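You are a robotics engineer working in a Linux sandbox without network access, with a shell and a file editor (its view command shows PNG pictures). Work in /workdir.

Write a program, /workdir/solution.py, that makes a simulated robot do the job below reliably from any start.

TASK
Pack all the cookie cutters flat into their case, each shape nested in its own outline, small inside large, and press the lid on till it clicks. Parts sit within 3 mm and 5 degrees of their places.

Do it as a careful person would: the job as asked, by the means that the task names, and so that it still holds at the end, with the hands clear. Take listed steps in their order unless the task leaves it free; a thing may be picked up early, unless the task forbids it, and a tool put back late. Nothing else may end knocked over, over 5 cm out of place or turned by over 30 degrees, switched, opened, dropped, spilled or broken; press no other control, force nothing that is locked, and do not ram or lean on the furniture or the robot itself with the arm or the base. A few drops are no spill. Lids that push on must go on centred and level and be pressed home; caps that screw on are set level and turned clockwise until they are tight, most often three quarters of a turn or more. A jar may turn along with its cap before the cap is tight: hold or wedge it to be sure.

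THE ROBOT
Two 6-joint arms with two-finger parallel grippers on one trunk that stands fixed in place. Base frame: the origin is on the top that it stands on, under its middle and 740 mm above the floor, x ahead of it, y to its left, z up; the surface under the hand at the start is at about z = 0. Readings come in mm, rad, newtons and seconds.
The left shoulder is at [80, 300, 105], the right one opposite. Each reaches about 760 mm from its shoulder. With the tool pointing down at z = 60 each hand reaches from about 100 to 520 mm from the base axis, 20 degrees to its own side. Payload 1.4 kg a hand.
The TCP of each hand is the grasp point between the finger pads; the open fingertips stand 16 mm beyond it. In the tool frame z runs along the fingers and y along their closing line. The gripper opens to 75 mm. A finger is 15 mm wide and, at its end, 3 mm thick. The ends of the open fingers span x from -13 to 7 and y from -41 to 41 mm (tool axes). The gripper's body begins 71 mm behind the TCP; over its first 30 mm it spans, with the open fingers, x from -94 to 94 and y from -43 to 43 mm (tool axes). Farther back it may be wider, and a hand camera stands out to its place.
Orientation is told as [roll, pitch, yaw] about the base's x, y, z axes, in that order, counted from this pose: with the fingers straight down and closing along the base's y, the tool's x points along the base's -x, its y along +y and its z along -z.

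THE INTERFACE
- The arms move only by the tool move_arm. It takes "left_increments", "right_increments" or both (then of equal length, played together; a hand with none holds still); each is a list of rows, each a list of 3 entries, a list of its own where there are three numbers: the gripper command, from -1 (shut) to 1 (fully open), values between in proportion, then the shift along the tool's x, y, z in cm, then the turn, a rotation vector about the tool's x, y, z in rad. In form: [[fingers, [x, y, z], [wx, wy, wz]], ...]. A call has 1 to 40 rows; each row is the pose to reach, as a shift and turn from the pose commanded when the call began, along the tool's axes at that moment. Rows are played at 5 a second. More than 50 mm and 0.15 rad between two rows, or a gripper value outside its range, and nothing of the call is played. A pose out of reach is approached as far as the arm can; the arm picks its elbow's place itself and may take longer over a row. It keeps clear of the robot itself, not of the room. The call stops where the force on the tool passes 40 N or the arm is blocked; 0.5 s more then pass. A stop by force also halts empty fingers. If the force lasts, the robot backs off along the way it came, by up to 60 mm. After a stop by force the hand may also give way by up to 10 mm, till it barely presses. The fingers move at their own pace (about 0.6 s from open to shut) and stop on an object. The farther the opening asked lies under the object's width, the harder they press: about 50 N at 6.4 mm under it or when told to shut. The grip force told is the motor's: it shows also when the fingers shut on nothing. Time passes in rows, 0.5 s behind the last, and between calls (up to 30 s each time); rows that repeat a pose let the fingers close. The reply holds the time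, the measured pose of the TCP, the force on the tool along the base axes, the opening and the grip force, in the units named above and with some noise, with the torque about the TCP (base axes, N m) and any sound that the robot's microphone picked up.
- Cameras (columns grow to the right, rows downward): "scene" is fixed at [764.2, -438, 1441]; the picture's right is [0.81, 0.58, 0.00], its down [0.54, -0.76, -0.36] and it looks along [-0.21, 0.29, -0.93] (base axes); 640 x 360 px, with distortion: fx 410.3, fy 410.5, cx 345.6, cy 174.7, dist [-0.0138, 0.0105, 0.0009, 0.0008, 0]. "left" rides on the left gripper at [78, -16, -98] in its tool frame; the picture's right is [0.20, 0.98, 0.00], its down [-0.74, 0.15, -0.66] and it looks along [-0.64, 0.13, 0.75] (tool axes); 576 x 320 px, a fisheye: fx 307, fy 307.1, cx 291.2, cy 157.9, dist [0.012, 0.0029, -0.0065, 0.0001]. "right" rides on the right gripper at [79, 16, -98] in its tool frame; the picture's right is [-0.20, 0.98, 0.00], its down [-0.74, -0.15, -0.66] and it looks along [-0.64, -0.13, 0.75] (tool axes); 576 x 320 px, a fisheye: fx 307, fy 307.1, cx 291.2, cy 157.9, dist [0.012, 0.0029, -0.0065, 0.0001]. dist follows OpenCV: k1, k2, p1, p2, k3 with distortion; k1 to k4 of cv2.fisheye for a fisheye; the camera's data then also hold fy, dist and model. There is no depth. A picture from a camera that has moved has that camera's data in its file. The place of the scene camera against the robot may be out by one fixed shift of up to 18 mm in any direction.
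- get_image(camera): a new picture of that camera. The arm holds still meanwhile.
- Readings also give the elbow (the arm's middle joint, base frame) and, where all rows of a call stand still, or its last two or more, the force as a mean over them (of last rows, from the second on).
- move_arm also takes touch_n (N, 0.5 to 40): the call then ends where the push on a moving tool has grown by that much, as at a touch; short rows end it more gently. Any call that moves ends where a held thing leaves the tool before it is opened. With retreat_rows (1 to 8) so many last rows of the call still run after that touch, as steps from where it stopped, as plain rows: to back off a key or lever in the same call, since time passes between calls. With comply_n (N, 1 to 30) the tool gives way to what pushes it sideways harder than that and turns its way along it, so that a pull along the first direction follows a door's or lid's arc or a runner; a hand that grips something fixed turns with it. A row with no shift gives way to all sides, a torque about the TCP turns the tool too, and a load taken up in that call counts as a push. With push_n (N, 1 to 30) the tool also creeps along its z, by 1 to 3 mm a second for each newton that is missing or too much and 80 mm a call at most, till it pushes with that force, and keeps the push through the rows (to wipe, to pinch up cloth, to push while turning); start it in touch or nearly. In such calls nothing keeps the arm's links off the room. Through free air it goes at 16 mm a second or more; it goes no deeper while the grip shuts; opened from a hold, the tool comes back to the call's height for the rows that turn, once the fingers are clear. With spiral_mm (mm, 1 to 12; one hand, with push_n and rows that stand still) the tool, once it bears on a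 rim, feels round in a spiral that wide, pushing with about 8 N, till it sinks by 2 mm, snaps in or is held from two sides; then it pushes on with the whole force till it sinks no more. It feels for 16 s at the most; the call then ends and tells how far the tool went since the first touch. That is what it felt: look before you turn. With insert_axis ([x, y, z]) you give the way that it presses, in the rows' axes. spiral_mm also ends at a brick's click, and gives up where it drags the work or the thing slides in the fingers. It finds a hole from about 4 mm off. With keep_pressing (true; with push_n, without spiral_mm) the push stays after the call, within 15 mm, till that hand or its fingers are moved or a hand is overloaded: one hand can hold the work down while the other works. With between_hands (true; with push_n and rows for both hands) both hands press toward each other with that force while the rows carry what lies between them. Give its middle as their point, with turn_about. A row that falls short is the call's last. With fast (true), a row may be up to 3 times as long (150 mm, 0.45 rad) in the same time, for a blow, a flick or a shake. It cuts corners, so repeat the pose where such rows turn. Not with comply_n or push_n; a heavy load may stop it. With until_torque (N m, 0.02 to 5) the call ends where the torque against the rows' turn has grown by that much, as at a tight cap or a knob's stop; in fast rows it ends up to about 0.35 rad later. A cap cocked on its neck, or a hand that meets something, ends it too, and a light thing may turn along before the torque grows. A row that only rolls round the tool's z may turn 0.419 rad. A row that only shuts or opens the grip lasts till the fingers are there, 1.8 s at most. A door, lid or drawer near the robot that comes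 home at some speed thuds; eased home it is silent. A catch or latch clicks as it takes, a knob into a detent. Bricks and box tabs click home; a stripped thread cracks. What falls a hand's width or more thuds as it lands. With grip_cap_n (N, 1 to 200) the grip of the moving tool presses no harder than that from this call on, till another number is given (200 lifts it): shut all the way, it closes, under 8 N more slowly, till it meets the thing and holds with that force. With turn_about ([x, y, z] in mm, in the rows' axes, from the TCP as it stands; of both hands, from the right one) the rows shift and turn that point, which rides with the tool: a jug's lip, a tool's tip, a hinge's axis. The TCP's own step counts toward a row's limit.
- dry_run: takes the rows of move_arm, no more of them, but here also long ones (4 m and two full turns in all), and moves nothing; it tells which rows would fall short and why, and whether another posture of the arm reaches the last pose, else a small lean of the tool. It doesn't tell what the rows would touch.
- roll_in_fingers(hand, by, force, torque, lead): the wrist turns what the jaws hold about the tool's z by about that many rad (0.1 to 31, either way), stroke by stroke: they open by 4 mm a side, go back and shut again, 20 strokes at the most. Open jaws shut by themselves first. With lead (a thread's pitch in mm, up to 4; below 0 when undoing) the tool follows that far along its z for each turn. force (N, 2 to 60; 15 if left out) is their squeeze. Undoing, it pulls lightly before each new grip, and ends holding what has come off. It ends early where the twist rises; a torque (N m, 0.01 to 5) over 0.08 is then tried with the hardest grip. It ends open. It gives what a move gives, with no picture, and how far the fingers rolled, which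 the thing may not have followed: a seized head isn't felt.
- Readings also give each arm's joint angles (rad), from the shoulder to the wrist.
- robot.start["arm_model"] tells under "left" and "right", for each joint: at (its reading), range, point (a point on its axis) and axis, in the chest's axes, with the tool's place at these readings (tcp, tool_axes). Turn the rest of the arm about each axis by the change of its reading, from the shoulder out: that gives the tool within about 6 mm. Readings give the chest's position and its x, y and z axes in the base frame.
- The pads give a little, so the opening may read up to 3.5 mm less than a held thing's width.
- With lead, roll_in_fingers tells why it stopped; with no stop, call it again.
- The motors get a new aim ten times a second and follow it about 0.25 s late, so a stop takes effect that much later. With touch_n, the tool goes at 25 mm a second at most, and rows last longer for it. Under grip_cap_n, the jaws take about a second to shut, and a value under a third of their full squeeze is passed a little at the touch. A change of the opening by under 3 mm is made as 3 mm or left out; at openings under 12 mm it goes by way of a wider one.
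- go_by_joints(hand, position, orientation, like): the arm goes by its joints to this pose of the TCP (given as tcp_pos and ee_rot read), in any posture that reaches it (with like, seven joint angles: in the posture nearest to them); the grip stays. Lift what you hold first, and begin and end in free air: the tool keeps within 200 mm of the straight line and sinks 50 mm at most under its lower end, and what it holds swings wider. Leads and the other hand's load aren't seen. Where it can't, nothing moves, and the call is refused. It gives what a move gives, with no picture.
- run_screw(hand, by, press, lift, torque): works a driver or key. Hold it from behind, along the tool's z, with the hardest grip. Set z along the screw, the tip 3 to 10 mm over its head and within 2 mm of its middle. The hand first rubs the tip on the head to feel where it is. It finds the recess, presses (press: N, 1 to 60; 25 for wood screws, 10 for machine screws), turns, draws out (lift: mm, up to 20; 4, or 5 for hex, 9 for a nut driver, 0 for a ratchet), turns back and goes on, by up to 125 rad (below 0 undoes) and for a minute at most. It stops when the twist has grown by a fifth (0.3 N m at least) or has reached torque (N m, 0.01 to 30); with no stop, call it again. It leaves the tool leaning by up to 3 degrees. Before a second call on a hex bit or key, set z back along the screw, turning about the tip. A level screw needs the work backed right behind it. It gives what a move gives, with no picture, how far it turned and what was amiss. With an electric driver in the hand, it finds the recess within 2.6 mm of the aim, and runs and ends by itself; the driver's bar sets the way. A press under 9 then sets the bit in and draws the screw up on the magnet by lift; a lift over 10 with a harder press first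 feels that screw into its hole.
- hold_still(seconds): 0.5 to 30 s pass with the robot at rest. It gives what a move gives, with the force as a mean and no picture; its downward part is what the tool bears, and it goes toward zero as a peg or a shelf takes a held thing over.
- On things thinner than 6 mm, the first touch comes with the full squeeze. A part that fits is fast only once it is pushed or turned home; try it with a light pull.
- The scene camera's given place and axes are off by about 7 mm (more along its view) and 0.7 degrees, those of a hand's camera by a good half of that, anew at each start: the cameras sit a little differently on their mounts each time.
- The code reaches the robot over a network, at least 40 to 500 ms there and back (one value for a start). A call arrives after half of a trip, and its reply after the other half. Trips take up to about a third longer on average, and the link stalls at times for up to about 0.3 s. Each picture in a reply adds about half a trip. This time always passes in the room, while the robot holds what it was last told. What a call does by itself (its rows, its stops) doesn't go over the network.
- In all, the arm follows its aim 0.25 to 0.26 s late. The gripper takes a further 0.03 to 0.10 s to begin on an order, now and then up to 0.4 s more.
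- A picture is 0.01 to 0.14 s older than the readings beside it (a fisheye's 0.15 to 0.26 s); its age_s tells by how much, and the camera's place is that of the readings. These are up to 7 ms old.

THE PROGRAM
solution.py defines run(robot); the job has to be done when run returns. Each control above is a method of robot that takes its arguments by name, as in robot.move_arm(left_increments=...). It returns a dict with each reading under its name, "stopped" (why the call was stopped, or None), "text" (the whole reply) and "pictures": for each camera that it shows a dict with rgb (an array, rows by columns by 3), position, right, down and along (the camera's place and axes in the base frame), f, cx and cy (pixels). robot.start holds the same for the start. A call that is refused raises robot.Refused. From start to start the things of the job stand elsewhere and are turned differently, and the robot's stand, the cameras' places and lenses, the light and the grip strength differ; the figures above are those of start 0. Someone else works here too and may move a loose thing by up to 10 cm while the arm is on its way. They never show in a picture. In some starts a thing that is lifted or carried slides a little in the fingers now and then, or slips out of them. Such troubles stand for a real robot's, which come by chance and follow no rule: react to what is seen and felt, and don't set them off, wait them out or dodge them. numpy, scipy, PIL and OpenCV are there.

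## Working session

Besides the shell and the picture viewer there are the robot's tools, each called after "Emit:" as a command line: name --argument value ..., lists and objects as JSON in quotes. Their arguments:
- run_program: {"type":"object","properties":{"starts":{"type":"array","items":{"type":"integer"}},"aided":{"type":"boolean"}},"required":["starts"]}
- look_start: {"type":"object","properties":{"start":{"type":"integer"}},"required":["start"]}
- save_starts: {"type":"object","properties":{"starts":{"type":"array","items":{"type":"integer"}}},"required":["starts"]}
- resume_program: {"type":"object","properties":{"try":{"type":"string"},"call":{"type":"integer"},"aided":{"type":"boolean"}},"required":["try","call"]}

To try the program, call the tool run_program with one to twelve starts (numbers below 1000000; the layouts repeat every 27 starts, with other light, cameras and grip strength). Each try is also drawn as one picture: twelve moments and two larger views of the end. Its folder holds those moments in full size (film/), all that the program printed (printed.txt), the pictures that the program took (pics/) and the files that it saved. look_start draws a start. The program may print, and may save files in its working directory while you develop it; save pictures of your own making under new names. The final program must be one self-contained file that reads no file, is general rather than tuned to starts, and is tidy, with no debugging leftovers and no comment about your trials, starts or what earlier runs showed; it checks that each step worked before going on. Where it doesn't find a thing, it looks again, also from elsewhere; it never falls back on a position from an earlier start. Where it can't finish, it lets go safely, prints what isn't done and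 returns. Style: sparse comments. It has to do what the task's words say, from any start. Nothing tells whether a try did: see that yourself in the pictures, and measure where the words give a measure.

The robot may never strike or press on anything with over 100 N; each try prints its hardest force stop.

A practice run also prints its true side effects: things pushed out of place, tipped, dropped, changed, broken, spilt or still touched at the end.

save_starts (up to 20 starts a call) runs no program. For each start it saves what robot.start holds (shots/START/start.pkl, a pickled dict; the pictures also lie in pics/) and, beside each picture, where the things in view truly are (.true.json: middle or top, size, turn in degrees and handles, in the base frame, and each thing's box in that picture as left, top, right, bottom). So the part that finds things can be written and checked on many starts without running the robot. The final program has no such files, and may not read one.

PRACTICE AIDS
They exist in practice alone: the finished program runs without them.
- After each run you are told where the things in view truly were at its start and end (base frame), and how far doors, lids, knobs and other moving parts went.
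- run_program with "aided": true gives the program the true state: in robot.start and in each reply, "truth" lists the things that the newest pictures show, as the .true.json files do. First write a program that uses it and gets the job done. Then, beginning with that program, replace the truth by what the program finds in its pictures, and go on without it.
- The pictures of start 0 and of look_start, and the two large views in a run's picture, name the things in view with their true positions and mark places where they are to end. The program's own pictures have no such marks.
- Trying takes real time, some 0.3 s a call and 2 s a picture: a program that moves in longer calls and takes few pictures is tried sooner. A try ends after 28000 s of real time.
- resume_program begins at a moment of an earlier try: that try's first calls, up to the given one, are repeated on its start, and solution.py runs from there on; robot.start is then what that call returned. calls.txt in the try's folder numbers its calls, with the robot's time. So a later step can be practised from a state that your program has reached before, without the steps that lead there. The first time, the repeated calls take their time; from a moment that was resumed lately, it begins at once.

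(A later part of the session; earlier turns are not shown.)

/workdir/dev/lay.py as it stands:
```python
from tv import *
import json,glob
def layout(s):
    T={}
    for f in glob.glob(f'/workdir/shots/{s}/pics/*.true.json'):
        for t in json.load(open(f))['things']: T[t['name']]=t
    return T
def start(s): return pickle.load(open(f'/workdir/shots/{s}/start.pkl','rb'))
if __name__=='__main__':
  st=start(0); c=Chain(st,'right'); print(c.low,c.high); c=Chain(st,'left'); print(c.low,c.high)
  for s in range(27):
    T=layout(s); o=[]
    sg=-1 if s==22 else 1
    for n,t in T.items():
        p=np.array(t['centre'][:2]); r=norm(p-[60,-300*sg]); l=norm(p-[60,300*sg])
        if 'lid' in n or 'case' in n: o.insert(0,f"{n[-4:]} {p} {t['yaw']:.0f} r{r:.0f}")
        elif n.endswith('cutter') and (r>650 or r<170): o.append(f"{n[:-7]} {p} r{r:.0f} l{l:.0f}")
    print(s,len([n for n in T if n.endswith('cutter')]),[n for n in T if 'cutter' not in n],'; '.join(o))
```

```bash
cd /workdir; cat src/70_hand.py
```

```text
# ---------------------------------------------------------------- seeing and handling

ROUGH = (8, 8, 6, 4, 3, 2, 2)


class Worker:
    """One arm at work, with what it knows of the table. The other arm stays folded."""

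    def __init__(self, robot):
        self.robot, self.table = robot, Table()
        self.arm, self.idle = Arm(robot, 'left'), Arm(robot, 'right')
        self.main = self.plan = self.goal = self.held = self.sight = None
        self.held_width = self.attempts = 0

    @property
    def grasp(self):
        """The held thing in the tool's frame; sight has it in the camera's."""
        return self.arm.mount() @ self.sight

    def survey(self, picture=None):
        picture = picture or self.robot.get_image(camera='scene')['pictures']['scene']
        arms = self.arm, self.idle
        balls = np.vstack([POLE] + [arm.balls(arm.q) for arm in arms])
        self.table.update(TopView(View(picture), balls, [arm.chain.base[:2] for arm in arms]))
        if isinstance(self.held, Lid):
            self.table.lid = None
        log('survey', ' '.join(f'{c.level}{(c.shape or "")[:2]}' for c in self.table.loose), self.table.shift())  #D

    def fold(self, arm, radius):
        arm.anchor()
        goal = hand_pose(*arm.chain.base[:2] + (radius, 0), 100, 0, 0)
        if not arm.follow([arm.angles(blend(arm.tool(), goal, s)) for s in np.linspace(0, 1, 6)[1:]]):
            print(f'The {arm.side} arm did not fold all the way.')

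    def prepare(self):
        """Folds both arms out of the view, chooses the one nearer to the case and calibrates it there."""
        table = self.table
        if self.main is None:
            self.survey(self.robot.start['pictures']['scene'])
            for radius in (210, 170):
                for arm in (self.arm, self.idle):
                    self.fold(arm, radius)
                self.survey()
                if table.case is not None:
                    break
            else:
                raise Trouble('the case was not found')
            self.arm, self.idle = sorted((self.arm, self.idle), key=lambda arm: norm(arm.chain.base - table.case[:3, 3]))
            self.main = self.arm
            self.fold(self.idle, 175)
        told = table.case[:2, 3]
        self.calibrate()
        if norm(table.case[:2, 3] - told) < 45:
            table.shifts.append(table.case[:2, 3] - told)
        for place in [cutter.place for cutter in table.loose] + [table.lid] * (table.lid is not None):
            place[:2, 3] += table.shift()
        self.survey()

    def calibrate(self):
        """Looks at the case from three sides, which tells how the arm's readings are off."""
        self.plan = Planner(self.arm, self.idle, self.table)
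        self.find_case(fresh=True)
        for roll in (1.3, -1.3):
            if self.go_to_first(self.plan.viewpoints(apply(self.table.case, (0, 0, CASE_FLOOR)), [roll], [85, 110])):
                self.see_case(self.look(), wide=True)

    def change_arms(self):
        if not self.go_to_first([hand_pose(*self.arm.chain.base[:2] + (radius, 0), 100, 0, 0) for radius in (175, 210)]):
            raise Trouble('the arm could not be folded')
        self.arm, self.idle = self.idle, self.arm
        for cutter in self.table.loose:
            cutter.shape = None
        self.calibrate()

    def nearer_to_idle(self, thing):
        at = thing.place[:2, 3]
        return self.arm is self.main and norm(at - self.idle.chain.base[:2]) < norm(at - self.arm.chain.base[:2])

    def move(self, path, **options):
        if not self.arm.follow(path, **options):
            raise Trouble('the arm was stopped')

    def travel(self, path):
        self.move(path)
        self.arm.anchor()

    def climb(self):
        path = self.plan.climb(self.arm.q)[1:]
        if path:
            self.move(path, step=18)
        if not self.arm.sure:
            self.arm.anchor()

    def way_to(self, q, onward=()):
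        """A clear way to the joint angles that the robot has agreed to, or None."""
        if not self.arm.sure:
            self.climb()
        self.goal = self.arm.tool(([q] + list(onward))[-1])
        for path in itertools.islice(self.plan.routes(self.arm.q, q), 12):
            objection = self.arm.objection(path + list(onward))
            if objection != 'way':
                return None if objection else path
        return None

    def go_to_first(self, poses):
        for T in poses[:16]:
            path = self.way_to(self.arm.angles(T))
            if path:
                self.travel(path)
                return True
        return False

    def go_and_look(self, target, attempt, **options):
        """Takes a picture of a point, from a different side at each attempt."""
        rolls = [(0, .8, -.8, 1.6, -1.6), (.8, 1.6), (-.8, -1.6), (0,)][attempt % 4]
        if self.held is None:
            self.arm.opening = 75.
        if not (self.go_to_first(self.plan.viewpoints(target, rolls, **options))
                or self.go_to_first(self.plan.viewpoints(target))):
            log('no viewpoint', target)  #D
        return self.look()

    def stand_back(self, attempt):
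        """Takes a scene picture with the arm out of the way, to one side or the other."""
        swings = np.array([-1.2, .7, -.5, 0])[[attempt % 2, 2, 3]] * np.sign(-self.arm.chain.base[1])
        self.go_to_first([hand_pose(*self.arm.chain.base[:2] + 200 * unit_at(swing), 110, swing, 0) for swing in swings])
        self.survey()

    def look(self):
        return self.arm.look(empty=self.held is None)

    def contents(self, case):
        return [(cutter.body, case @ cutter.place) for nest in self.table.nests.values() for cutter in nest[-1:]]

    def load_in_view(self):
        return [] if self.held is None else [(self.held.body, self.sight)]

    def see_case(self, view, wide=False, fresh=False):
        """The case in the camera's frame, or None."""
        body, start = case_body(), inv(self.arm.camera()) @ self.table.case

        def fit_from(T, reach):
            T = view.slide(body, T, reach, self.load_in_view() + self.contents(T)) if reach else T
            return view.fit(body, T, (15, 15, 15, .08, .08, .1), ROUGH, self.load_in_view() + self.contents(T))

        fit = fit_from(start, 0)
        if fresh or not fit.good(.62, 60):
            turns = np.arange(4) * PI / 2 if wide and not any(self.table.nests.values()) else [0]
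            fits = [fit_from(start @ flat(0, 0, turn + more), 80 if wide else 40)
                    for turn in turns for more in ((0, .14, -.14) if wide else [0])]
            fit = best_fit(fits + [fit], 50)
        log('case', fit.share, fit.count, twist(inv(start) @ fit.place) * [1, 1, 1, 1e3, 1e3, 1e3], quiet=True)  #D
        if not fit.good(.5, 50):
            return None
        self.table.case, self.table.trust['case'] = self.arm.learn('case', fit, fresh), .68
        return fit.place

    def find_case(self, fresh=False):
        for attempt in range(5):
            view = self.go_and_look(apply(self.table.case, (0, 0, CASE_FLOOR)), attempt, heights=(110, 150))
            if self.see_case(view, True, fresh) is not None:
                return
            self.table.trust['case'] = .35
            self.stand_back(attempt)
        raise Trouble('the case was not found')

    def match_cutter(self, view, level, near, radius, foot):
        """The best fit and the shape of a cutter of that size that lies on the table or, with a foot over 0, on a thing."""
        table, camera = self.table, self.arm.camera()
        case = inv(camera) @ table.case
        others = self.contents(case) + [(case_body(), case)] if foot else []
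        packed = [apply(table.case, c.place[:3, 3])[:2] for nest in table.nests.values() for c in nest if c.level == level]

        def covers(xy):
            if not foot:
                return table.covers(xy, 6)
            return sum((norm(xy - at) < 34 - NEST_STEP * level for at in packed), ~table.covers(xy, 45)) > 0

        def best(starts, spread):
            fits = [(view.fit(cutter_body(shape, level), inv(camera) @ T, spread, others=others), shape) for shape, T in starts]
            return max(fits, key=lambda f: f[0].share * (f[0].count > 30), default=(Fit(None, 0, 0, None), None))

        guesses = view.guess_cutters(camera, level, table.missing(level), near, radius, foot, covers)
        fit, shape = best(guesses[:6], (8, 8, 5, .04, .04, .2))
        if guesses and not fit.good(.72):
            tilts = [pose(HEIGHT * UP + z * UP, np.r_[turn, 0]) @ pose(-HEIGHT * UP)
                     for z in (5, 18) for turn in np.vstack([[0, 0], circle(.33, 6)])]
            fit, shape = best([(shape, T @ tilt) for shape, T in guesses[:3] for tilt in tilts], (10, 10, 10, .2, .2, .2))
        log('spot', level, near, foot, shape, fit.share, fit.count)  #D
        return fit, shape

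    def spot_cutter(self, view, level, near, radius):
        """The cutter of that size that shows around a point, or None. The table takes note of it."""
        table = self.table
        for foot in (0., CASE_RIDGE)[:1 + table.covers(near, radius)]:
            fit, shape = self.match_cutter(view, level, near, radius, foot)
            if fit.good(.72) and norm(fit.place[:3, 3]) < 400:
                break
        else:
            return None
        cutter = Cutter(level, None, shape)
        self.note(cutter, fit, fresh=True)
        for old in [c for c in table.loose if c.level == level]:
            if old.shape == shape or norm((old.place - cutter.place)[:2, 3]) < 32:
                table.loose.remove(old)
                if not old.shape and not foot:
                    table.shifts.append(table.shift() + (cutter.place - old.place)[:2, 3])
        table.loose.append(cutter)
        return cutter

    def note(self, cutter, fit, fresh=False):
        place = self.arm.camera() @ fit.place
        if abs(place[2, 3]) < 10 + 5 * fresh and tilt_of(place) < .08 and not self.table.covers(place[:2, 3]):
            self.arm.learn('thing', fit, fresh)
            place = self.arm.camera() @ fit.place
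        cutter.place = levelled(place, place[2, 3]) if tilt_of(place) < .06 else place

    def see_again(self, cutter):
        view, back = self.look(), inv(self.arm.camera())
        others = self.contents(back @ self.table.case) + [(case_body(), back @ self.table.case)]
        for slide in (False, True):
            start = view.slide(cutter.body, back @ cutter.place, 30) if slide else back @ cutter.place
            fit = view.fit(cutter.body, start, (8, 8, 6, .04, .04, .1), ROUGH, others)
            log('again', fit.share, fit.count, twist(inv(back @ cutter.place) @ fit.place) * [1, 1, 1, 1e3, 1e3, 1e3], quiet=True)  #D
            if fit.good(.62 if slide else .7):
                return self.note(cutter, fit)
        trouble, cutter.shape = Trouble(f'the {cutter} is not where it was'), None
        raise trouble

    def see_held(self, view, case=None, known=True):
        """Measures how the thing sits in the fingers. A faint picture does not overrule a known pose."""
        body, start = self.held.body, self.sight
        others = [] if case is None else self.contents(case) + [(case_body(), case)]
        fit = view.fit(body, start, (4, 4, 4, .08, .08, .1), ROUGH, others)
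        if not fit.good(.78):
            pad = inv(self.arm.mount()) @ PAD
            starts = [view.slide(body, pad @ pose(turn=(0, turn, 0)) @ inv(pad) @ start, 30)
                      for turn in (0, .2, -.2, .4, -.4)]
            starts += [pad @ flat(0, 0, turn, 6) @ inv(pad) @ start for turn in (0, .08, -.08)]
            for _ in range(2):
                fit = best_fit([view.fit(body, T, (8, 8, 8, .2, .2, .2), ROUGH, others) for T in starts] + [fit])
                starts = [fit.place]
            steady = view.fit(body, start, (.1, .1, .1, .002, .002, .002), (2, 2), others)
            log('steady', steady.share, fit.share, quiet=True)  #D
            if known and steady.share > max(fit.share - .17, .3):
                return
        log('held', fit.share, fit.count, twist(inv(start) @ fit.place) * [1, 1, 1, 1e3, 1e3, 1e3], quiet=True)  #D
        if not fit.good(.55):
            raise Trouble(f'the {self.held} does not show in the fingers')
        self.sight = fit.place

    def holds(self):
        """Whether the thing is still in the fingers."""
        if self.held_width > 20 and self.arm.width < 8:
            return False
        try:
            self.see_held(self.look())
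        except Trouble:
            return self.arm.width > 8
        return True

    def hover(self, thing, grips):
        """Goes to just over the first grip that has a clear way, and returns that grip or None."""
        for grip in grips:
            goal = self.arm.angles(thing.place @ inv(grip.open) @ grip.back)
            path = self.way_to(self.plan.lifted(goal, 34), [goal])
            if path:
                log('pick', str(thing), thing.place[:3, 3], 'cost', grip.cost, 'q', goal * 1000, 'tilt', tilt_of(inv(grip.open) @ DOWN), grip.opening)  #D
                self.arm.opening = grip.opening
                self.travel(path)
                return grip
        return None

    def approach(self, thing, grip):
        """The joint angles at which the hovering tool comes down. For a far cutter the elbow stays as it is."""
        arm, goal = self.arm, thing.place @ inv(grip.open) @ grip.back
        if grip.foot is None:
            return arm.angles(goal)
        tip = grip.open @ grip.foot
        return arm.q + arm.turns_for(tip, goal @ tip, -arm.miss(tip, goal @ tip)[:3])

    def reach(self, thing, grips, see):
        """Sets the open fingers about a thing. grips() plans for its place, and see() measures that anew."""
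        arm, plan = self.arm, self.plan
        for attempt in range(2):
            grip = self.hover(thing, grips())
            if grip is None:
                return None
            see(thing)
            goal = self.approach(thing, grip)
            off = norm((arm.tool() - arm.tool(goal))[:2, 3])
            if arm.chain.margin(goal) > .018 and off < (30 if grip.foot is None else 7 + 8 * attempt):
                break
        else:
            raise Trouble(f'the {thing} is not where it was')
        if off > 8:
            self.move([plan.lifted(goal, 34)], step=12)
        self.move([plan.lifted(goal, rise) for rise in (28, 19, 10, 0)], step=12)
        see(thing)
        tolerance = np.array([2, 2, 1.2, .05, .05, 1 if thing.shape in ('round', 'lid') else .06])
        if grip.foot is not None:
            arrived = self.creep(thing, grip)
        else:
            if grip.back[2, 3]:
                arm.trim(inv(grip.back) @ grip.open, thing.place, tolerance * [3, 1.5, 2, 2, 2, 2], 2)
                self.glide(thing.place @ inv(grip.open), -grip.back[2, 3])
                tolerance *= 2
            log('at grasp', arm.miss(grip.open, thing.place) * [1, 1, 1, 1e3, 1e3, 1e3])  #D
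            arm.trim(grip.open, thing.place, tolerance)
            log('at grasp', arm.miss(grip.open, thing.place) * [1, 1, 1, 1e3, 1e3, 1e3])  #D
            arrived = norm(arm.miss(grip.open, thing.place) / tolerance) < 2.6
        if not arrived:
            self.back_off(grip)
            raise Trouble(f'the fingers did not get down beside the {thing}')
        return grip

    def creep(self, cutter, grip):
        """Slides the lower fingertip over the table up to the wall: the shoulder bears down while the wrist leans out."""
        arm, tip, order = self.arm, grip.open @ grip.foot, None
        for attempt in range(9):
            foot = cutter.place @ grip.foot
            miss = arm.miss(tip, foot)[:3]
            log('creep', miss, tilt_of(arm.tool() @ DOWN), cutter.place[:3, 3], tilt_of(cutter.place), arm.motor * 1000, (arm.aim - arm.motor) * 1000)  #D
            if miss[0] > -1.6 - .15 * attempt and (miss[2] < 4 or miss[0] > 1.5):
                return miss[2] < 4 and abs(miss[1]) < 4.5
            step = arm.turns_for(tip, foot, -miss * [1, 1, 0])
            if order is None and abs(step[0]) > .0018 and attempt < 3:
                arm.nudge(step * BY_BASE)
            else:
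                if order is None:
                    order = arm.motor + arm.friction(arm.drag, BY_SHOULDER, arm.q) + arm.shoulder_turn(foot, miss[2] + 6)
                else:
                    order = order + arm.shoulder_turn(foot, .7 * max(miss[2] - 1.5, 0))
                    order += step * min(.8, .025 / abs(step[3])) * (miss[2] < 6)
                if not arm.play(arm.spaced([arm.aim, order], 8, False) + [order] * 2):
                    return False
            self.see_again(cutter)
        return False

    def glide(self, goal, length):
        """Goes the last stretch along the fingers in steps, each making up for the miss of the one before."""
        arm, lead = self.arm, np.zeros(3)
        for left in np.linspace(length - 9, 0, int(length / 7)):
            stop = goal @ pose((0, 0, -left))
            self.move([arm.angles(pose(lead) @ stop)], step=6, free=False)
            lead += (stop - arm.tool())[:3, 3]
            log('glide', (stop - arm.tool())[:3, 3], arm.q[2])  #D
            lead -= stop[:3, 2] * (lead @ stop[:3, 2]) / 2

    def back_off(self, grip):
        arm = self.arm
        arm.grip(grip.opening)
        if grip.back[2, 3]:
            self.move([arm.angles(arm.tool() @ grip.back)], step=6, free=False)

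    def tip_up(self, cutter, grip):
        """Hooks the upper finger over a far cutter's rim and draws back, so that the wall leans into the fingers."""
        arm, tip, foot = self.arm, grip.open @ grip.foot, cutter.place @ grip.foot
        arm.play([arm.aim + BY_WRIST * (arm.motor - arm.aim + .045)])
        arm.grip(grip.opening - 4 - 6 * np.cos(tilt_of(grip.open @ DOWN)))
        order = arm.motor + .045 * BY_WRIST + arm.friction(arm.drag, -BY_SHOULDER, arm.q) / 2
        arm.play([order])
        for _ in range(3):
            left = 11 + arm.miss(tip, foot)[0]
            if left > 1.5:
                order = order + arm.turns_for(tip, foot, (-min(left, 7), 0, 0)) * (BY_SHOULDER + BY_WRIST)
                arm.play(arm.spaced([arm.aim, order], 5, False) + [order])
        log('tipped', arm.miss(tip, foot)[:3], arm.width)  #D

    def shut(self, thing, grip, force):
        arm = self.arm
        if grip.foot is not None:
            self.tip_up(thing, grip)
        arm.grip(0, grip_cap_n=force)
        log('take', str(thing), grip.width, arm.width, arm.miss(grip.open, thing.place)[:3])  #D
        if not -7 < arm.width - grip.width < 5:
            self.back_off(grip)
            raise Trouble(f'the fingers missed the {thing}')

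    def pick(self, thing, grips, see):
        """Takes a thing, lifts it and looks how it sits. False if there is no way to it."""
        arm, grip = self.arm, self.reach(thing, grips, see)
        if grip is None:
            return False
        self.shut(thing, grip, 200. if thing.shape == 'lid' else 18.)
        self.held, self.sight, self.held_width, self.attempts = thing, inv(arm.mount()) @ grip.shut, arm.width, 0
        self.plan.carry(grip.shut, thing.outline)
        self.table.remove(thing)
        self.climb()
        self.see_held(self.look(), known=False)
        self.plan.carry(self.grasp, thing.outline)
        return True

    def let_go(self, rise=34.):
        arm, self.held = self.arm, None
        self.plan.carry()
        arm.grip(arm.width + 14)
        self.move([self.plan.lifted(arm.q, rise * s) for s in (.3, .6, 1)], step=12)

    def free_places(self, radius):
        """Spots of bare table in easy reach, with room for a thing of that radius."""
        table, base = self.table, self.main.chain.base[:2]
        xy = base + np.vstack([circle(r, int(r / 6)) for r in range(240, 580, 35)])
        inner = morph(table.top.top, cv2.MORPH_ERODE, 2 * radius + 40)
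        xy = xy[inner[cell(xy - table.shift())] & (norm(xy) > radius + 110) & (xy[:, 0] > base[0])
                & (norm(xy - self.arm.chain.base[:2]) < 580) & (norm(xy - self.idle.tool()[:2, 3]) > radius + 130)]
        room = table.room(np.c_[xy, np.zeros(len(xy))], ['table']) - radius
        return xy[room > 18], room[room > 18]

    def set_aside(self, handy):
        """Stands the held thing on a free spot, if possible in a pose that is handy for the next grip."""
        arm, plan, thing = self.arm, self.plan, self.held
        now, options = arm.tool() @ self.grasp, []
        xy, room = self.free_places(thing.radius)
        costs = 40 / room + norm(xy - now[:2, 3]) / 200 + np.abs(norm(xy - self.main.chain.base[:2]) - 380) / 100
        X, want = plan.points(inv(self.grasp), arm.width + 14)
        height = np.clip((want - X[:, 2])[:-len(plan.load)].max() + .5, 0, 7)
        for k in np.argsort(costs)[:24]:
            for yaw in np.arange(12) * PI / 6:
                place = flat(*xy[k], yaw, height)
                options.append((costs[k] + plan.rate(place @ inv(self.grasp), arm.width + 14), place))
        places = [place for cost, place in sorted(options, key=lambda o: o[0]) if cost < np.inf]
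        plan.carry()
        best = list(itertools.islice(filter(handy, places[:24]), 1))
        plan.carry(self.grasp, thing.outline)
        for place in best + places[:12]:
            path = self.way_to(plan.lifted(arm.angles(place @ inv(self.grasp)), 36))
            if path:
                break
        else:
            raise Trouble(f'there is no free spot for the {thing}')
        log('aside', place[:2, 3], len(best))  #D
        self.travel(path)
        if not self.holds():
            raise Trouble(f'the {thing} has slipped out')
        goal = arm.angles(place @ inv(self.grasp))
        self.move([plan.lifted(goal, rise) for rise in (20, 10, 0)], step=10, free=False)
        log('put down', arm.miss(self.grasp, place) * [1, 1, 1, 1e3, 1e3, 1e3])  #D
        self.table.add(thing, levelled(arm.tool() @ self.grasp))
        self.let_go()

    def recover(self):
        """Gets back to a known state after a trouble."""
        arm, table, thing = self.arm, self.table, self.held
        if self.plan is None:
            return
        self.plan.shunned += [] if self.goal is None else [self.goal]
        if thing is not None:
            arm.grip(0)
            if not self.holds():
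                print(f'The {thing} has slipped out of the fingers.')
                table.add(thing if thing.shape == 'lid' else Cutter(thing.level, None), levelled(arm.tool() @ self.grasp))
                self.held = None
                self.plan.carry()
        self.climb()
        self.survey()

    def persist(self, step, tries):
        """Repeats a step that went wrong."""
        for attempt in range(tries):
            try:
                if attempt:
                    self.recover()
                return step()
            except (Trouble, self.robot.Refused) as trouble:
                log('TROUBLE', trouble)  #D
                if attempt == tries - 1:
                    raise Trouble(trouble)
                print(f'Trying again: {trouble}.')

    def let_go_safely(self):
        try:
            self.persist(lambda: self.held is None or self.set_aside(lambda place: True), 3)
        except Trouble:
            height = (self.arm.tool() @ self.grasp)[2, 3]
            self.arm.follow([self.plan.lifted(self.arm.q, -height * s) for s in (.3, .6, 1)], step=8, free=False)
            self.arm.grip(75)
            self.held = None
        if self.plan is not None:
            self.arm.follow(self.plan.climb(self.arm.q), step=18)
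```

```bash
cd /workdir; cat src/75_pack.py src/80_lid.py src/90_run.py; cat dev/harness.py dev/m1.py dev/build.sh dev/lg.sh
```

```text
class Packer(Worker):
    """Packs the cutters from the smallest on, each larger one lowered over those in its pocket."""

    def __init__(self, robot):
        super().__init__(robot)
        self.redone = dict.fromkeys(POCKETS, 0)

    def fit_packed(self, view, case, cutter, spread, reaches=(6, 4, 3, 2, 2), shift=np.eye(4)):
        others = [(c.body, case @ c.place) for c in self.table.nests[cutter.shape] if c is not cutter]
        others += self.load_in_view() + [(case_body(), case)]
        return view.fit(cutter.body, case @ cutter.place @ shift, spread, reaches, others)

    def seek_packed(self, view, case, cutter):
        """Fits a cutter that lies flat in its pocket, but may have been pushed."""
        spread = (3, 3, .3, .008, .008, .08)
        fit = self.fit_packed(view, case, cutter, spread)
        shifts = [flat(*xy) for xy in np.r_[circle(4, 6), circle(8, 10)]] + [flat(0, 0, .2), flat(0, 0, -.2)]
        if not fit.good(.72):
            fit = best_fit([fit] + [self.fit_packed(view, case, cutter, spread, shift=T) for T in shifts], 20)
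        return fit

    def see_inner(self, view, case, cutter):
        """Measures a packed cutter that the held one partly hides, the more so the lower it is."""
        high = (inv(case) @ self.sight)[2, 3] > CASE_FLOOR + HEIGHT + 9
        fit = self.seek_packed(view, case, cutter) if high else self.fit_packed(view, case, cutter, (2, 2, .3, .008, .008, .05))
        steady = self.fit_packed(view, case, cutter, (.1, .1, .1, .002, .002, .002), (2, 2))
        log('  nest', cutter.level, high, fit.share, steady.share, fit.count, twist(inv(self.table.seat(cutter.shape)) @ inv(case) @ fit.place) * [1, 1, 1, 1e3, 1e3, 1e3], quiet=True)  #D
        if fit.good(min(max(steady.share + .17, .5), .75), 20):
            cutter.place = levelled(inv(case) @ fit.place, CASE_FLOOR)
        elif high and not steady.good(.3, 10):
            raise Trouble(f'the {cutter} does not show in its pocket')

    def see_pocket(self, seat, over_nest):
        """Where the held cutter has to go: on its seat, or else round the one that stands there."""
        view, cutter, before = self.look(), self.held, self.table.case
        case = self.see_case(view)
        self.see_held(view, case)
        if case is None or gap(before, self.table.case)[0] > 20:
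            raise Trouble('the case is not where it was')
        if over_nest:
            inner = self.table.nests[cutter.shape][-1]
            self.see_inner(view, case, inner)
            turn = wrap(yaw_of(inner.place) - yaw_of(seat), 2 * PI / SYMMETRY[cutter.shape])
            seat = flat(*inner.place[:2, 3], yaw_of(seat) + turn, CASE_FLOOR)
        goal = self.arm.camera() @ case @ seat
        if cutter.shape == 'round':
            goal = goal @ flat(0, 0, yaw_of(inv(goal) @ self.arm.tool() @ self.grasp))
        return goal

    def line_up(self, seat, over_nest, height):
        """Holds the cutter a little above a height, such that the shoulder alone lowers it onto its goal there."""
        arm, cutter = self.arm, self.held
        tolerance = np.array([.55, .55, 2.2, .035, .035, 1 if cutter.shape == 'round' else .022])
        threaded = bool(self.table.nests[cutter.shape]) and not over_nest
        for attempt in range(9):
            goal = raised(self.see_pocket(seat, over_nest), height)
            rise = arm.miss(self.grasp, goal)[2]
            stop = arm.swung(goal, np.clip(rise, 4.5, 6))
            miss = arm.miss(self.grasp, stop)
            log('line up', height, rise, miss * [1, 1, 1, 1e3, 1e3, 1e3], norm(miss / tolerance))  #D
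            if norm(miss / tolerance / [1, 1, 1.5, 2, 2, 1]) < 1.15 + .15 * attempt:
                return goal
            if self.plan.rate(goal @ inv(self.grasp), arm.width, [cutter.shape], 0) == np.inf:
                raise Trouble(f'the {cutter} sits too badly in the fingers')
            if rise < 2.5:
                arm.sink(self.grasp, stop)
            if attempt % 3 == 2:
                arm.anchor()
            if not threaded and (norm(miss[:2]) > 5 or miss[2] > 8 or norm(miss[3:]) > .08):
                self.move([arm.angles(raised(stop, 4) @ inv(self.grasp))], step=8)
            arm.trim(self.grasp, stop, tolerance, 4 + int(max(miss[2], 0) / 6))
        raise Trouble(f'the {cutter} could not be lined up')

    def pass_rim(self, seat, over_nest, rim):
        """Lowers the held cutter past a rim of that height."""
        arm = self.arm
        for _ in range(3):
            goal = self.line_up(seat, over_nest, rim - 1)
            arm.sink(self.grasp, raised(goal, -min(3.5, rim - 1.5)))
            miss = arm.miss(self.grasp, self.see_pocket(seat, over_nest))
            log('passed', rim, miss * [1, 1, 1, 1e3, 1e3, 1e3])  #D
            if miss[2] + 20 * norm(miss[3:5]) < max(rim - .3, 4) and norm(miss[:2]) < 2.5:
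                return
            arm.sink(self.grasp, raised(goal, 5))
            if over_nest:
                self.move([arm.angles(raised(goal, 25) @ inv(self.grasp))], step=8)
        raise Trouble(f'the {self.held} does not go in')

    def centre_nest(self, seat):
        """Steers the held cutter past its seat, so that its wall pushes a stray one inside it to the middle."""
        cutter = self.held
        inner = max(self.table.nests[cutter.shape], key=lambda c: norm((c.place - seat)[:2, 3]))
        off = (inner.place - seat)[:2, 3]
        if norm(off) > 1.7:
            play = (NEST_STEP - WALL) * (inner.level - cutter.level)
            log('SHEPHERD', str(inner), off)  #D
            self.line_up(flat(*-unit(off) * (play - .7)) @ seat, False, CASE_RIDGE - CASE_FLOOR + 1)
            inner.place = flat(*-off + .7 * unit(off)) @ inner.place

    def insert(self):
        """Sets the held cutter into its pocket. False if this grip does not allow it."""
        arm, plan, table, cutter = self.arm, self.plan, self.table, self.held
        if arm is not self.main or not table.due(cutter) or tilt_of(self.grasp @ DOWN) > .5 or arm.width < 15:
            return False
        seats = [table.seat(cutter.shape, k) for k in range(SYMMETRY[cutter.shape])]
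        costs = [plan.rate_fine(table.case @ seat @ inv(self.grasp), arm.width + 14, [cutter.shape]) for seat in seats]
        for seat in (seats[k] for k in np.argsort(costs)[:8] if costs[k] < np.inf):
            goal = arm.angles(table.case @ seat @ inv(self.grasp))
            path = self.way_to(plan.lifted(goal, HEIGHT + 15), [goal])
            if path:
                break
            plan.shunned.append(self.goal)
        else:
            return False
        self.travel(path)
        if table.nests[cutter.shape]:
            self.pass_rim(seat, True, HEIGHT)
            self.centre_nest(seat)
        try:
            self.pass_rim(seat, False, CASE_RIDGE - CASE_FLOOR if cutter.level == 0 else 2.5)
        except Trouble:
            miss = arm.miss(self.grasp, table.case @ seat)
            log('LOW trouble', miss)  #D
            if arm.width < self.held_width - 12 or norm(miss[:2]) > 3 or miss[2] > 12:
                raise
        cutter.place = levelled(inv(table.case) @ arm.tool() @ self.grasp, CASE_FLOOR)
        table.nests[cutter.shape].append(cutter)
        self.let_go()
        self.check_nest(cutter.shape, at_hand=True)
        return True

    def off_seat(self, cutter):
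        """A packed cutter's distance from its seat in mm, and its turn or lean in degrees."""
        off = inv(self.table.seat(cutter.shape)) @ cutter.place
        turn = wrap(yaw_of(off), 2 * PI / SYMMETRY[cutter.shape]) * (cutter.shape != 'round')
        return norm(off[:3, 3]), np.degrees(max(abs(turn), tilt_of(off), abs(off[2, 3]) / 30))

    def measure_nest(self, view, case, nest):
        """How far each cutter of a nest is off its seat; nan for those that do not show."""
        outer, off = nest[-1], np.full((len(nest), 2), np.nan)
        lying, free = self.seek_packed(view, case, outer), self.fit_packed(view, case, outer, (4, 4, 4, .1, .1, .1))
        log('CHECK', str(outer), lying.share, free.share, twist(inv(case @ self.table.seat(outer.shape)) @ lying.place)[:2], twist(inv(case @ self.table.seat(outer.shape)) @ free.place)[:5] * [1, 1, 1, 1e3, 1e3])  #D
        if lying.good(max(.62, free.share - .12)):
            outer.place = levelled(inv(case) @ lying.place, CASE_FLOOR)
            off[-1] = self.off_seat(outer)
        elif free.good(.75):
            outer.place = inv(case) @ free.place
            off[-1] = self.off_seat(outer)
        for k, cutter in reversed(list(enumerate(nest[:-1]))):
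            fit = self.fit_packed(view, case, cutter, (1.5, 1.5, .3, .008, .008, .03), (4, 3, 2, 2))
            if fit.good(.6, 20):
                cutter.place = levelled(inv(case) @ fit.place, CASE_FLOOR)
                off[k] = self.off_seat(cutter)
        log('  inner', off.ravel())  #D
        return off

    def check_nest(self, shape, at_hand=False):
        """Looks at a nest, from more sides if in doubt, and marks a cutter that has to be set in anew."""
        table, nest, sights = self.table, self.table.nests[shape], []
        limit = np.minimum(np.array([2.3, 3.8]) * (1 + .1 * self.redone[shape]), (2.9, 4.8))
        if nest[-1].level > 0:  # the next larger cutter will centre this nest
            limit[0] = 4.5
        for attempt in range(-at_hand, 4):
            target = apply(table.case @ table.seat(shape), HEIGHT * UP)
            view = self.go_and_look(target, attempt) if attempt >= 0 else self.look()
            case = self.see_case(view)
            if case is None:
                self.find_case()
                continue
            off = self.measure_nest(view, case, nest)
            if np.isfinite(off[-1]).all():
                sights.append(off)
                bad = np.ma.median(np.ma.masked_invalid(sights), axis=0).filled(0) > limit
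                if not bad.any():
                    return
                if len(sights) == 3:
                    break
        self.redone[shape] += 1
        if not sights:
            cutter = table.unpack(shape)
            trouble, cutter.shape = Trouble(f'the {cutter} does not show in its pocket'), None
            raise trouble
        nest[np.argmax(bad[:, 1]) if bad[:, 1].any() else -1].faulty = True
        raise Trouble(f'the {nest[np.argmax(bad.any(1))]} is not on its seat')

    def find_cutter(self, spot):
        """Looks for the cutter that the table has at a spot. None if there is none."""
        near = spot.place[:2, 3]
        for attempt in range(3):
            view = self.go_and_look(np.r_[near, HEIGHT / 2], attempt)
            cutter = self.spot_cutter(view, spot.level, near, 40 + 40 * attempt)
            if cutter:
                return cutter
        log('PHANTOM', str(spot), near)  #D
        self.table.remove(spot)
        self.table.empty_spots.append(spot)
        self.survey()
        return None

    def search(self, level):
        """Looks all over the table for a cutter, first where the scene picture does not show it bare."""
        table = self.table
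        unknown = cv2.blur(np.float32(table.top.top & ~table.top.bare), (61, 61))
        targets = [xy for xy in GRID[::58, ::58].reshape(-1, 2)
                   if table.top.overhang[cell(xy)] < 30 and self.plan.polar(xy)[1] < 780]
        for xy in [table.case[:2, 3]] + sorted(targets, key=lambda xy: -unknown[cell(xy)]):
            view = self.go_and_look(np.r_[xy, HEIGHT / 2], len(self.plan.shunned), heights=(150, 200))
            self.spot_cutter(view, level, xy, 130)
            self.survey()
            spots = [c for c in table.loose if c.level == level]
            if spots:
                return spots
        table.empty_spots.clear()
        raise Trouble(f'a {SIZES[level]} cutter was not found')

    def take(self, spot):
        cutter, plan = spot if spot.shape else self.find_cutter(spot), self.plan
        return cutter is not None and (self.pick(cutter, lambda: plan.picks(cutter, cutter.place), self.see_again)
                                       or self.pick(cutter, lambda: plan.pinches(cutter), self.see_again))

    def fetch(self, spot):
        """Takes a cutter or one that is in its way, with the other arm if need be."""
        cutter = spot if spot.shape else self.find_cutter(spot)
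        if cutter is None or self.take(cutter):
            return
        near = [c for c in self.table.loose
                if c is not cutter and gap(c.place, cutter.place)[0] < c.radius + cutter.radius + 25]
        if any(self.take(other) for other in sorted(near, key=lambda c: c.level) if other in self.table.loose):
            return
        if self.nearer_to_idle(cutter):
            self.change_arms()
            if self.take(cutter):
                return
        trouble, cutter.shape = Trouble(f'there is no clear way to the {cutter}'), None
        raise trouble

    def next_cutter(self):
        """The cutter to take next: one that lies amiss in the case, else one of the smallest. None if all are in."""
        table = self.table
        strays = [c for c in table.loose if table.covers(c.place[:2, 3]) and table.missing(c.level)]
        if strays:
            return max(strays, key=lambda c: c.place[2, 3])
        for shape, nest in table.nests.items():
            if any(cutter.faulty for cutter in nest):
                return table.unpack(shape)
        for level in (3, 2, 1, 0):
            if table.missing(level):
                spots = [c for c in table.loose if c.level == level] or self.search(level)
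                return min(spots, key=lambda c: abs(self.plan.polar(c.place[:2, 3])[1] - 330) - 1000 * bool(c.shape))
        return None

    def stow(self):
        """Packs the held cutter, or else stands it aside for a better grip."""
        cutter, plan = self.held, self.plan
        self.attempts += 1
        if self.attempts > 1:
            self.find_case()
        if self.attempts > 2 or not self.insert():
            self.set_aside(lambda place: any(grip.cost < 50 for grip in plan.picks(cutter, place)))
            if self.attempts > 1 and self.table.nests[cutter.shape]:
                self.check_nest(cutter.shape)
        self.survey()

    def pack_next(self):
        """Packs one more cutter. True once all are in and have been looked over."""
        if self.held is None:
            if self.arm is not self.main:
                self.change_arms()
            cutter = self.next_cutter()
            if cutter is None:
                for shape in POCKETS:
                    self.check_nest(shape)
                return True
            self.fetch(cutter)
        if self.held is not None:
            self.stow()
        return False

    def pack(self):
        if not any(self.persist(self.pack_next, 10) for _ in range(60)):
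            raise Trouble('the cutters did not all go in')


class Closer(Packer):
    """Fetches the lid and presses it on."""

    def __init__(self, robot):
        super().__init__(robot)
        self.clicked = False

    def see_lid(self, lid, view=None, wide=False):
        view, back = view or self.look(), inv(self.arm.camera())
        start, others = back @ lid.place, [(case_body(), back @ self.table.case)] if lid.place[2, 3] < 8 else []
        fit = view.fit(lid.body, start, (15, 15, 4, .03, .03, .1), ROUGH, others)
        for height, lean in ((0, .08), (17, .2), (CASE_RIM, .2)):
            if fit.good(.7, 50) and not (wide and height == 0):
                break
            starts = [view.slide(lid.body, back @ levelled(lid.place, height) @ flat(0, 0, turn), 60)
                      for turn in np.arange(-5, 6) * .14]
            fit = max([view.fit(lid.body, T, (25, 25, 15, lean, lean, .1), ROUGH, others * (height == 0)) for T in starts] + [fit],
                      key=lambda f: f.count)
        log('lid', fit.share, fit.count, twist(inv(start) @ fit.place) * [1, 1, 1, 1e3, 1e3, 1e3])  #D
        if not fit.good(.55, 50):
            self.table.trust['lid'] = .35
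            raise Trouble('the lid is not where it was')
        place = self.arm.camera() @ fit.place
        if tilt_of(place) < .08 and (place[2, 3] < 10 or gap(place, self.table.case)[0] > 200):
            self.arm.learn('thing', fit, wide)
            place = self.arm.camera() @ fit.place
            place = levelled(place, np.clip(place[2, 3], -3, 3))
        self.table.add(lid, place)

    def find_lid(self):
        table = self.table
        for attempt in range(4):
            if table.lid is not None:
                lid = Lid(table.lid)
                try:
                    self.see_lid(lid, self.go_and_look(apply(lid.place, LID_TOP * UP), attempt, heights=(110, 150, 200)), True)
                    return lid
                except Trouble as trouble:
                    print(f'Looking again: {trouble}.')
            self.stand_back(attempt)
        raise Trouble('the lid was not found')

    def draw_in(self, lid):
        """Pinches the rim of a far lid's knob and slides the lid nearer. False if this arm cannot."""
        arm, plan, home = self.arm, self.plan, self.main.chain.base[:2]
        grip = self.reach(lid, lambda: (g for g in plan.knob_pinches(lid.place)[:8] if plan.lane(lid.place, g, home)),
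                          self.see_lid)
        if grip is None:
            return False
        lane = plan.lane(lid.place, grip, home)
        if lane:
            self.shut(lid, grip, 12.)
            arm.follow([arm.angles(T) for T in lane], step=16, free=False)
            self.table.lid = levelled(arm.tool() @ grip.shut)
            log('dragged', self.table.lid[:2, 3], arm.width, arm.tool()[2, 3] - lane[-1][2, 3])  #D
        self.back_off(grip)
        self.climb()
        return True

    def fetch_lid(self):
        """Ends with the lid held by an upright hand."""
        for _ in range(8):
            if self.held is not None:
                if self.attempts < 3 and tilt_of(self.grasp @ DOWN) < .36:
                    return
                self.set_aside(lambda place: any(tilt_of(g.open @ DOWN) < .2 for g in self.plan.knob_grips(place)[:1]))
            if self.arm is not self.main:
                self.change_arms()
            lid = self.find_lid()
            if self.pick(lid, lambda: self.plan.knob_grips(lid.place), self.see_lid) or self.draw_in(lid):
                continue
            if self.nearer_to_idle(lid):
                self.change_arms()
                lid = self.find_lid()
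                if self.draw_in(lid):
                    continue
            raise Trouble('the lid is out of reach')
        raise Trouble('the lid could not be brought near')

    def sight_case(self, seat):
        """The held lid hides the case, so this looks at it from either side."""
        arm, plan = self.arm, self.plan
        arm.loosen()
        over, seen = raised(seat, 16) @ inv(self.grasp), 0
        for side in (1, -1):
            shifts = [np.r_[distance * unit_at(side * angle), 0] for distance in (190, 160, 220) for angle in (1.4, 1.1, 1.7, .7)]
            poses = [pose(levelled(over @ DOWN)[:3, :3] @ (shift * [-1, 1, 1])) @ over for shift in shifts]
            if self.go_to_first([T for T in poses if plan.rate(T, arm.width) < 4]):
                view = self.look()
                self.see_held(view)
                seen += self.see_case(view, wide=True) is not None
        if not seen:
            raise Trouble('the case is not where it was')

    def seat_lid(self, corner):
        """Hooks a lowered corner of the lid over the case, draws it against the walls and levels the lid."""
        arm, plan, table = self.arm, self.plan, self.table
        turns = [flat(0, 0, k * PI / 2, CASE_RIM) for k in range(4)]
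        turn = min(turns, key=lambda T: plan.rate(table.case @ T @ inv(self.grasp), arm.width))
        self.sight_case(table.case @ turn)
        seat, way = table.case @ turn, np.r_[unit_at(PI / 4 + corner * PI / 2), 0]

        def lid_at(out, height, lean):
            return seat @ pose(out * way + height * UP, lean * np.cross(UP, way))

        if not self.go_to_first([lid_at(9, 20, .06) @ inv(self.grasp)]):
            raise Trouble('there is no clear way to the case')
        self.see_held(self.look())
        self.move([arm.angles(lid_at(9, 6, .06) @ inv(self.grasp))], step=8)
        tolerance = np.array([1.2, 1.2, 1, .012, .012, .006])
        for goal in (lid_at(9, 1.5, .06), lid_at(2, 1.5, .06)):
            arm.trim(self.grasp, goal, tolerance)
            log('seat', arm.miss(self.grasp, goal) * [1, 1, 1, 1e3, 1e3, 1e3])  #D
        for goal in (lid_at(-4, 1, .06), lid_at(-4, -3, .03), lid_at(-2, -8, 0)):
            self.move([arm.angles(goal @ inv(self.grasp))], step=4, free=False)
            log('seat', arm.miss(self.grasp, seat) * [1, 1, 1, 1e3, 1e3, 1e3])  #D
        return seat

    def press_lid(self, seat):
        """Settles the lid with a wiggle, then presses harder and harder till it clicks."""
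        arm = self.arm

        def press(q, force, step):
            order = arm.pressed(q, force)
            arm.play(arm.spaced([arm.aim, order], step, False) + [order])
            log('press', force, arm.miss(self.grasp, seat) * [1, 1, 1, 1e3, 1e3, 1e3], arm.reply[arm.side + '_force'], arm.heard)  #D
            self.clicked = 'snap' in arm.heard or 'click' in arm.heard

        arm.heard, rest = '', arm.angles(raised(seat, -8) @ inv(self.grasp))
        for turn in (0, .03, -.03, 0):
            press(rest + [0, 0, 0, 0, 0, turn], 5, 6)
        seated, rest = arm.miss(self.grasp, seat)[2] < -6.5, arm.q
        for force in (14, 20, 26, 32, 38, 46, 56):
            if seated and not self.clicked and arm.width > 20:
                press(rest, force, 9)
        arm.play(arm.spaced([arm.aim, arm.q], 14, False))
        if not self.clicked:
            raise Trouble('the lid did not click' if seated else 'the lid did not settle on the case')

    def close(self):
        if not self.clicked:
            self.fetch_lid()
            self.attempts += 1
            self.press_lid(self.seat_lid(len(self.plan.shunned)))
        if self.held is not None:
            self.let_go(50)
        self.climb()
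        lid = Lid(raised(self.table.case, CASE_RIM - 11))
        self.see_lid(lid, self.go_and_look(apply(lid.place, LID_TOP * UP), len(self.plan.shunned), heights=(150, 200)))
        log('END', twist(inv(self.table.case) @ lid.place))  #D
        if gap(lid.place, self.table.case)[0] > 45 or tilt_of(lid.place) > .06:
            raise Trouble('the lid does not lie level on the case')


def run(robot):
    job = Closer(robot)
    try:
        job.persist(job.prepare, 3)
        job.pack()
        job.persist(job.close, 12)
        print('The cutters are packed and the lid has clicked shut.')
    except Trouble as trouble:
        job.let_go_safely()
        left = [f'{SIZES[level]} {shape}' for level in range(4) for shape in job.table.missing(level)]
        print(f'Not done, as {trouble}. Not packed: {", ".join(left) or "none"}.',
              'The lid has clicked.' if job.clicked else 'The lid is not on.')

import pickle, time, traceback
LOG=[]; LIMIT=900
class Spy:
    def __init__(s,robot): s.r=robot; s.start=robot.start; s.Refused=robot.Refused
    def __getattr__(s,name):
        def f(**kw):
            t=time.time()
            if len(LOG)>LIMIT: raise RuntimeError('call limit')
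            try: r=getattr(s.r,name)(**kw)
            except s.Refused as e: LOG.append(dict(call=name,kw=kw,refused=str(e))); raise
            k=dict(r)
            if 'pictures' in k: k['pictures']={c:dict(p,rgb=cv2.imencode('.png',np.asarray(p['rgb']))[1]) for c,p in k['pictures'].items()}
            LOG.append(dict(call=name,kw=kw,r=k,dt=time.time()-t))
            if name=='get_image': log('#%d'%len(LOG),kw['camera'])
            return r
        return f
real_run=run
def run(robot):
    t=time.time()
    try: dev_main(Spy(robot))
    except Exception: log(traceback.format_exc()); print(traceback.format_exc()[-200:])
    finally:
        print('calls',len(LOG),'real',round(time.time()-t))
        if True:
            pickle.dump((robot.start,LOG),open('log.pkl','wb')); open('log.txt','w').write('\n'.join(LINES))
LIMIT=1600
def dev_main(robot): real_run(robot)
#!/bin/bash
cd /workdir; cat src/[0-9]*.py > dev/sol.py; cp dev/sol.py solution.py
[ -n "$1" ] && cat "$@" >> solution.py
python3 -m py_compile solution.py
#!/bin/bash
for r in "$@"; do echo == $r; grep -v '^nudge\|^follow\|^#\|^case\|^held\|^steady\|^again\|^survey\|^at grasp\|^tips\|^  nest\|^line up\|^passed\|^spot\|^  inner' /workdir/runs/$r/log.txt | sed 's/  */ /g; s/^STOP.*stops so far/STOP/' | cut -c1-${W:-150}; done
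```

```bash
cd /workdir; cat dev/t_top.py | head -40; cat dev/tv.py | head -40; ls shots/6 shots/6/pics; python3 - <<'E'
import cv2,numpy as np
ims=[cv2.resize(cv2.imread(f'shots/{k}/pics/000_scene.png'),(400,225)) for k in range(27)]
for k,i in enumerate(ims): cv2.putText(i,str(k),(5,20),0,.7,(0,0,255),2)
ims.append(ims[0]*0)
cv2.imwrite('/tmp/all.png',np.vstack([np.hstack(ims[r*4:r*4+4]) for r in range(7)]))
E
```

```text
from lay import *
import sys,time
ims=[]; N=[int(a) for a in sys.argv[1:]] or range(27)
for s in N:
    st=start(s); T=layout(s); v=View(st['pictures']['scene']); t0=time.time(); top=TopView(v,Joints(Dummy(st),'left').balls()+Joints(Dummy(st),'right').balls()+[((0,0,z),36 if z<60 else 24) for z in range(0,900,20)])
    cov=np.zeros(top.top.shape,bool)
    if top.lid[0] is not None: cov|=footprint(top.lid[0],108)
    if top.case[0] is not None: cov|=footprint(top.case[0],104)
    sp=[(COLOURS[l],q) for l,q in top.cutters(cov)]; dt=time.time()-t0
    tr=[(COLOURS[SIZES.index(n.split()[0])],np.array(t['centre'][:2]),n) for n,t in T.items() if n.endswith('cutter')]
    D=[min((p-q for c2,q in sp if c2==c),key=norm,default=np.array([99,99])) for c,p,n in tr]; sh=np.median(D,0)
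    missed=[n[:-7] for (c,p,n),d in zip(tr,D) if norm(d-sh)>22 and not top.hidden[cell(p-sh)]]; low=min((round(float(top.dbg[COLOURS.index(c)][cell(p-d)]),2),c) for (c,p,n),d in zip(tr,D) if norm(d-sh)<22); hid=sum(top.hidden[cell(p-sh)] for c,p,n in tr)
    false=[(c,*q.round().tolist(),round(float(top.dbg[COLOURS.index(c)][cell(q)]),2),round(float(top.around[cell(q)]),2)) for c,q in sp if min([norm(p-q-sh) for c2,p,n in tr if c2==c]+[99])>22]
    def err(f,n):
        if f[0] is None: return None
        if n not in T: return 'x',round(float(f[1]),2)
        d=true_pose(T[n]); return (d[:2,3]-f[0][:2,3]-sh).round().tolist(),round(np.degrees(wrap(yaw_of(d)-yaw_of(f[0]),PI/2))),round(float(f[1]),2)
    print(s,f'{dt:.1f}s',sh,'lid',err(top.lid,'cutter case lid'),'case',err(top.case,'cookie cutter case'),'hid',hid,'low',low,'missed',missed,'false',false)
    uv=v.pixel(apply(inv(v.told),np.dstack([GRID,GRID[...,0]*0+11]))).astype(np.float32); im=cv2.remap(v.rgb,uv,None,cv2.INTER_LINEAR)[...,::-1].astype(np.uint8).copy()
    im[~top.top]//=2; im[top.hidden,1]//=2
    px=lambda p:tuple(((np.array(p)-GRID[0,0])/CELL)[::-1].astype(int).tolist())
    for c,q in sp: cv2.circle(im,px(q),15,dict(red=(0,0,255),yellow=(0,255,255),blue=(255,0,0),white=(255,255,255))[c],2)
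    for f in (top.lid,top.case):
        if f[0] is not None: cv2.polylines(im,[np.array([px(p[:2]) for p in apply(f[0],np.c_[square(100),[0]*4])])],True,(255,0,255),2)
    im=np.ascontiguousarray(im[::-1,::-1]); cv2.putText(im,str(s),(4,28),0,1,(255,255,0),2); ims.append(cv2.resize(im,None,fx=.8,fy=.8,interpolation=cv2.INTER_AREA))
grid(ims,3)
from sol import *
import pickle
np.set_printoptions(precision=2,suppress=True,linewidth=200)
def pics(run):
    st,log=pickle.load(open(f'/workdir/runs/{run}/log.pkl','rb'))
    return st,[e for e in log if 'pic' in e]
def finger_mask(P):
    im=np.array([p['pic']['rgb'] for p in P]).astype(float); m=(np.percentile(im.max(3),85,axis=0)<85)&(np.median(im.max(3)-im.min(3),axis=0)<16)
    return cv2.dilate(m.astype(np.uint8),np.ones((9,9),np.uint8)).astype(np.float32)
def canvas(v,sc=3): return cv2.resize(v.rgb[...,::-1].clip(0,255).astype(np.uint8),None,fx=sc,fy=sc,interpolation=cv2.INTER_CUBIC)
def dots(im,uv,col,sc=3,r=14):
    for p in uv: cv2.circle(im,tuple(int(x) for x in((p+.5)*sc*16-8)),r,col,-1,cv2.LINE_AA,4)
    return im
def draw(v,body,T,others=(),sc=3,im=None,reach=2):
    if im is None: im=canvas(v,sc)
    dots(im,v.samples(body,T,others)[1],(255,255,0),sc); 
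    if reach: dots(im,v.edges(body,T,reach,others)[1],(255,0,255),sc,10)
    return im
def crop(im,c,h,sc=3):
    u=(np.array(c)*sc).astype(int); im=cv2.copyMakeBorder(im,2000,2000,2000,2000,0); return im[u[1]+2000-h:u[1]+2000+h,u[0]+2000-h:u[0]+2000+h].copy()
def grid(ims,n,out='/tmp/a.png'):
    ims=list(ims)
    while len(ims)%n: ims.append(ims[0]*0)
    cv2.imwrite(out,np.vstack([np.hstack(ims[i:i+n]) for i in range(0,len(ims),n)]))
def true_pose(t): return flat(*t['centre'][:2],np.radians(t['yaw']))
def load(run):
    st,L=pickle.load(open(f'/workdir/runs/{run}/log.pkl','rb')); return st,L
def shots(L,tag=None):
    last=None; out=[]
    for e in L:
        if e['call']=='get_image':
            if tag is None or e['tag'].startswith(tag): out.append(dict(pic=e['r']['pictures'][e['kw']['camera']],cam=e['kw']['camera'],last=last,tag=e['tag'],truth=e['r'].get('truth')))
        elif 'right_tcp_pos' in e['r']: last=e['r']
    return out
class Dummy:
    def __init__(s,st): s.start=st
shots/6:
pics
start.pkl

shots/6/pics:
000_left.json
000_left.png
000_left.true.json
000_right.json
000_right.png
000_right.true.json
000_scene.json
000_scene.png
000_scene.true.json
```

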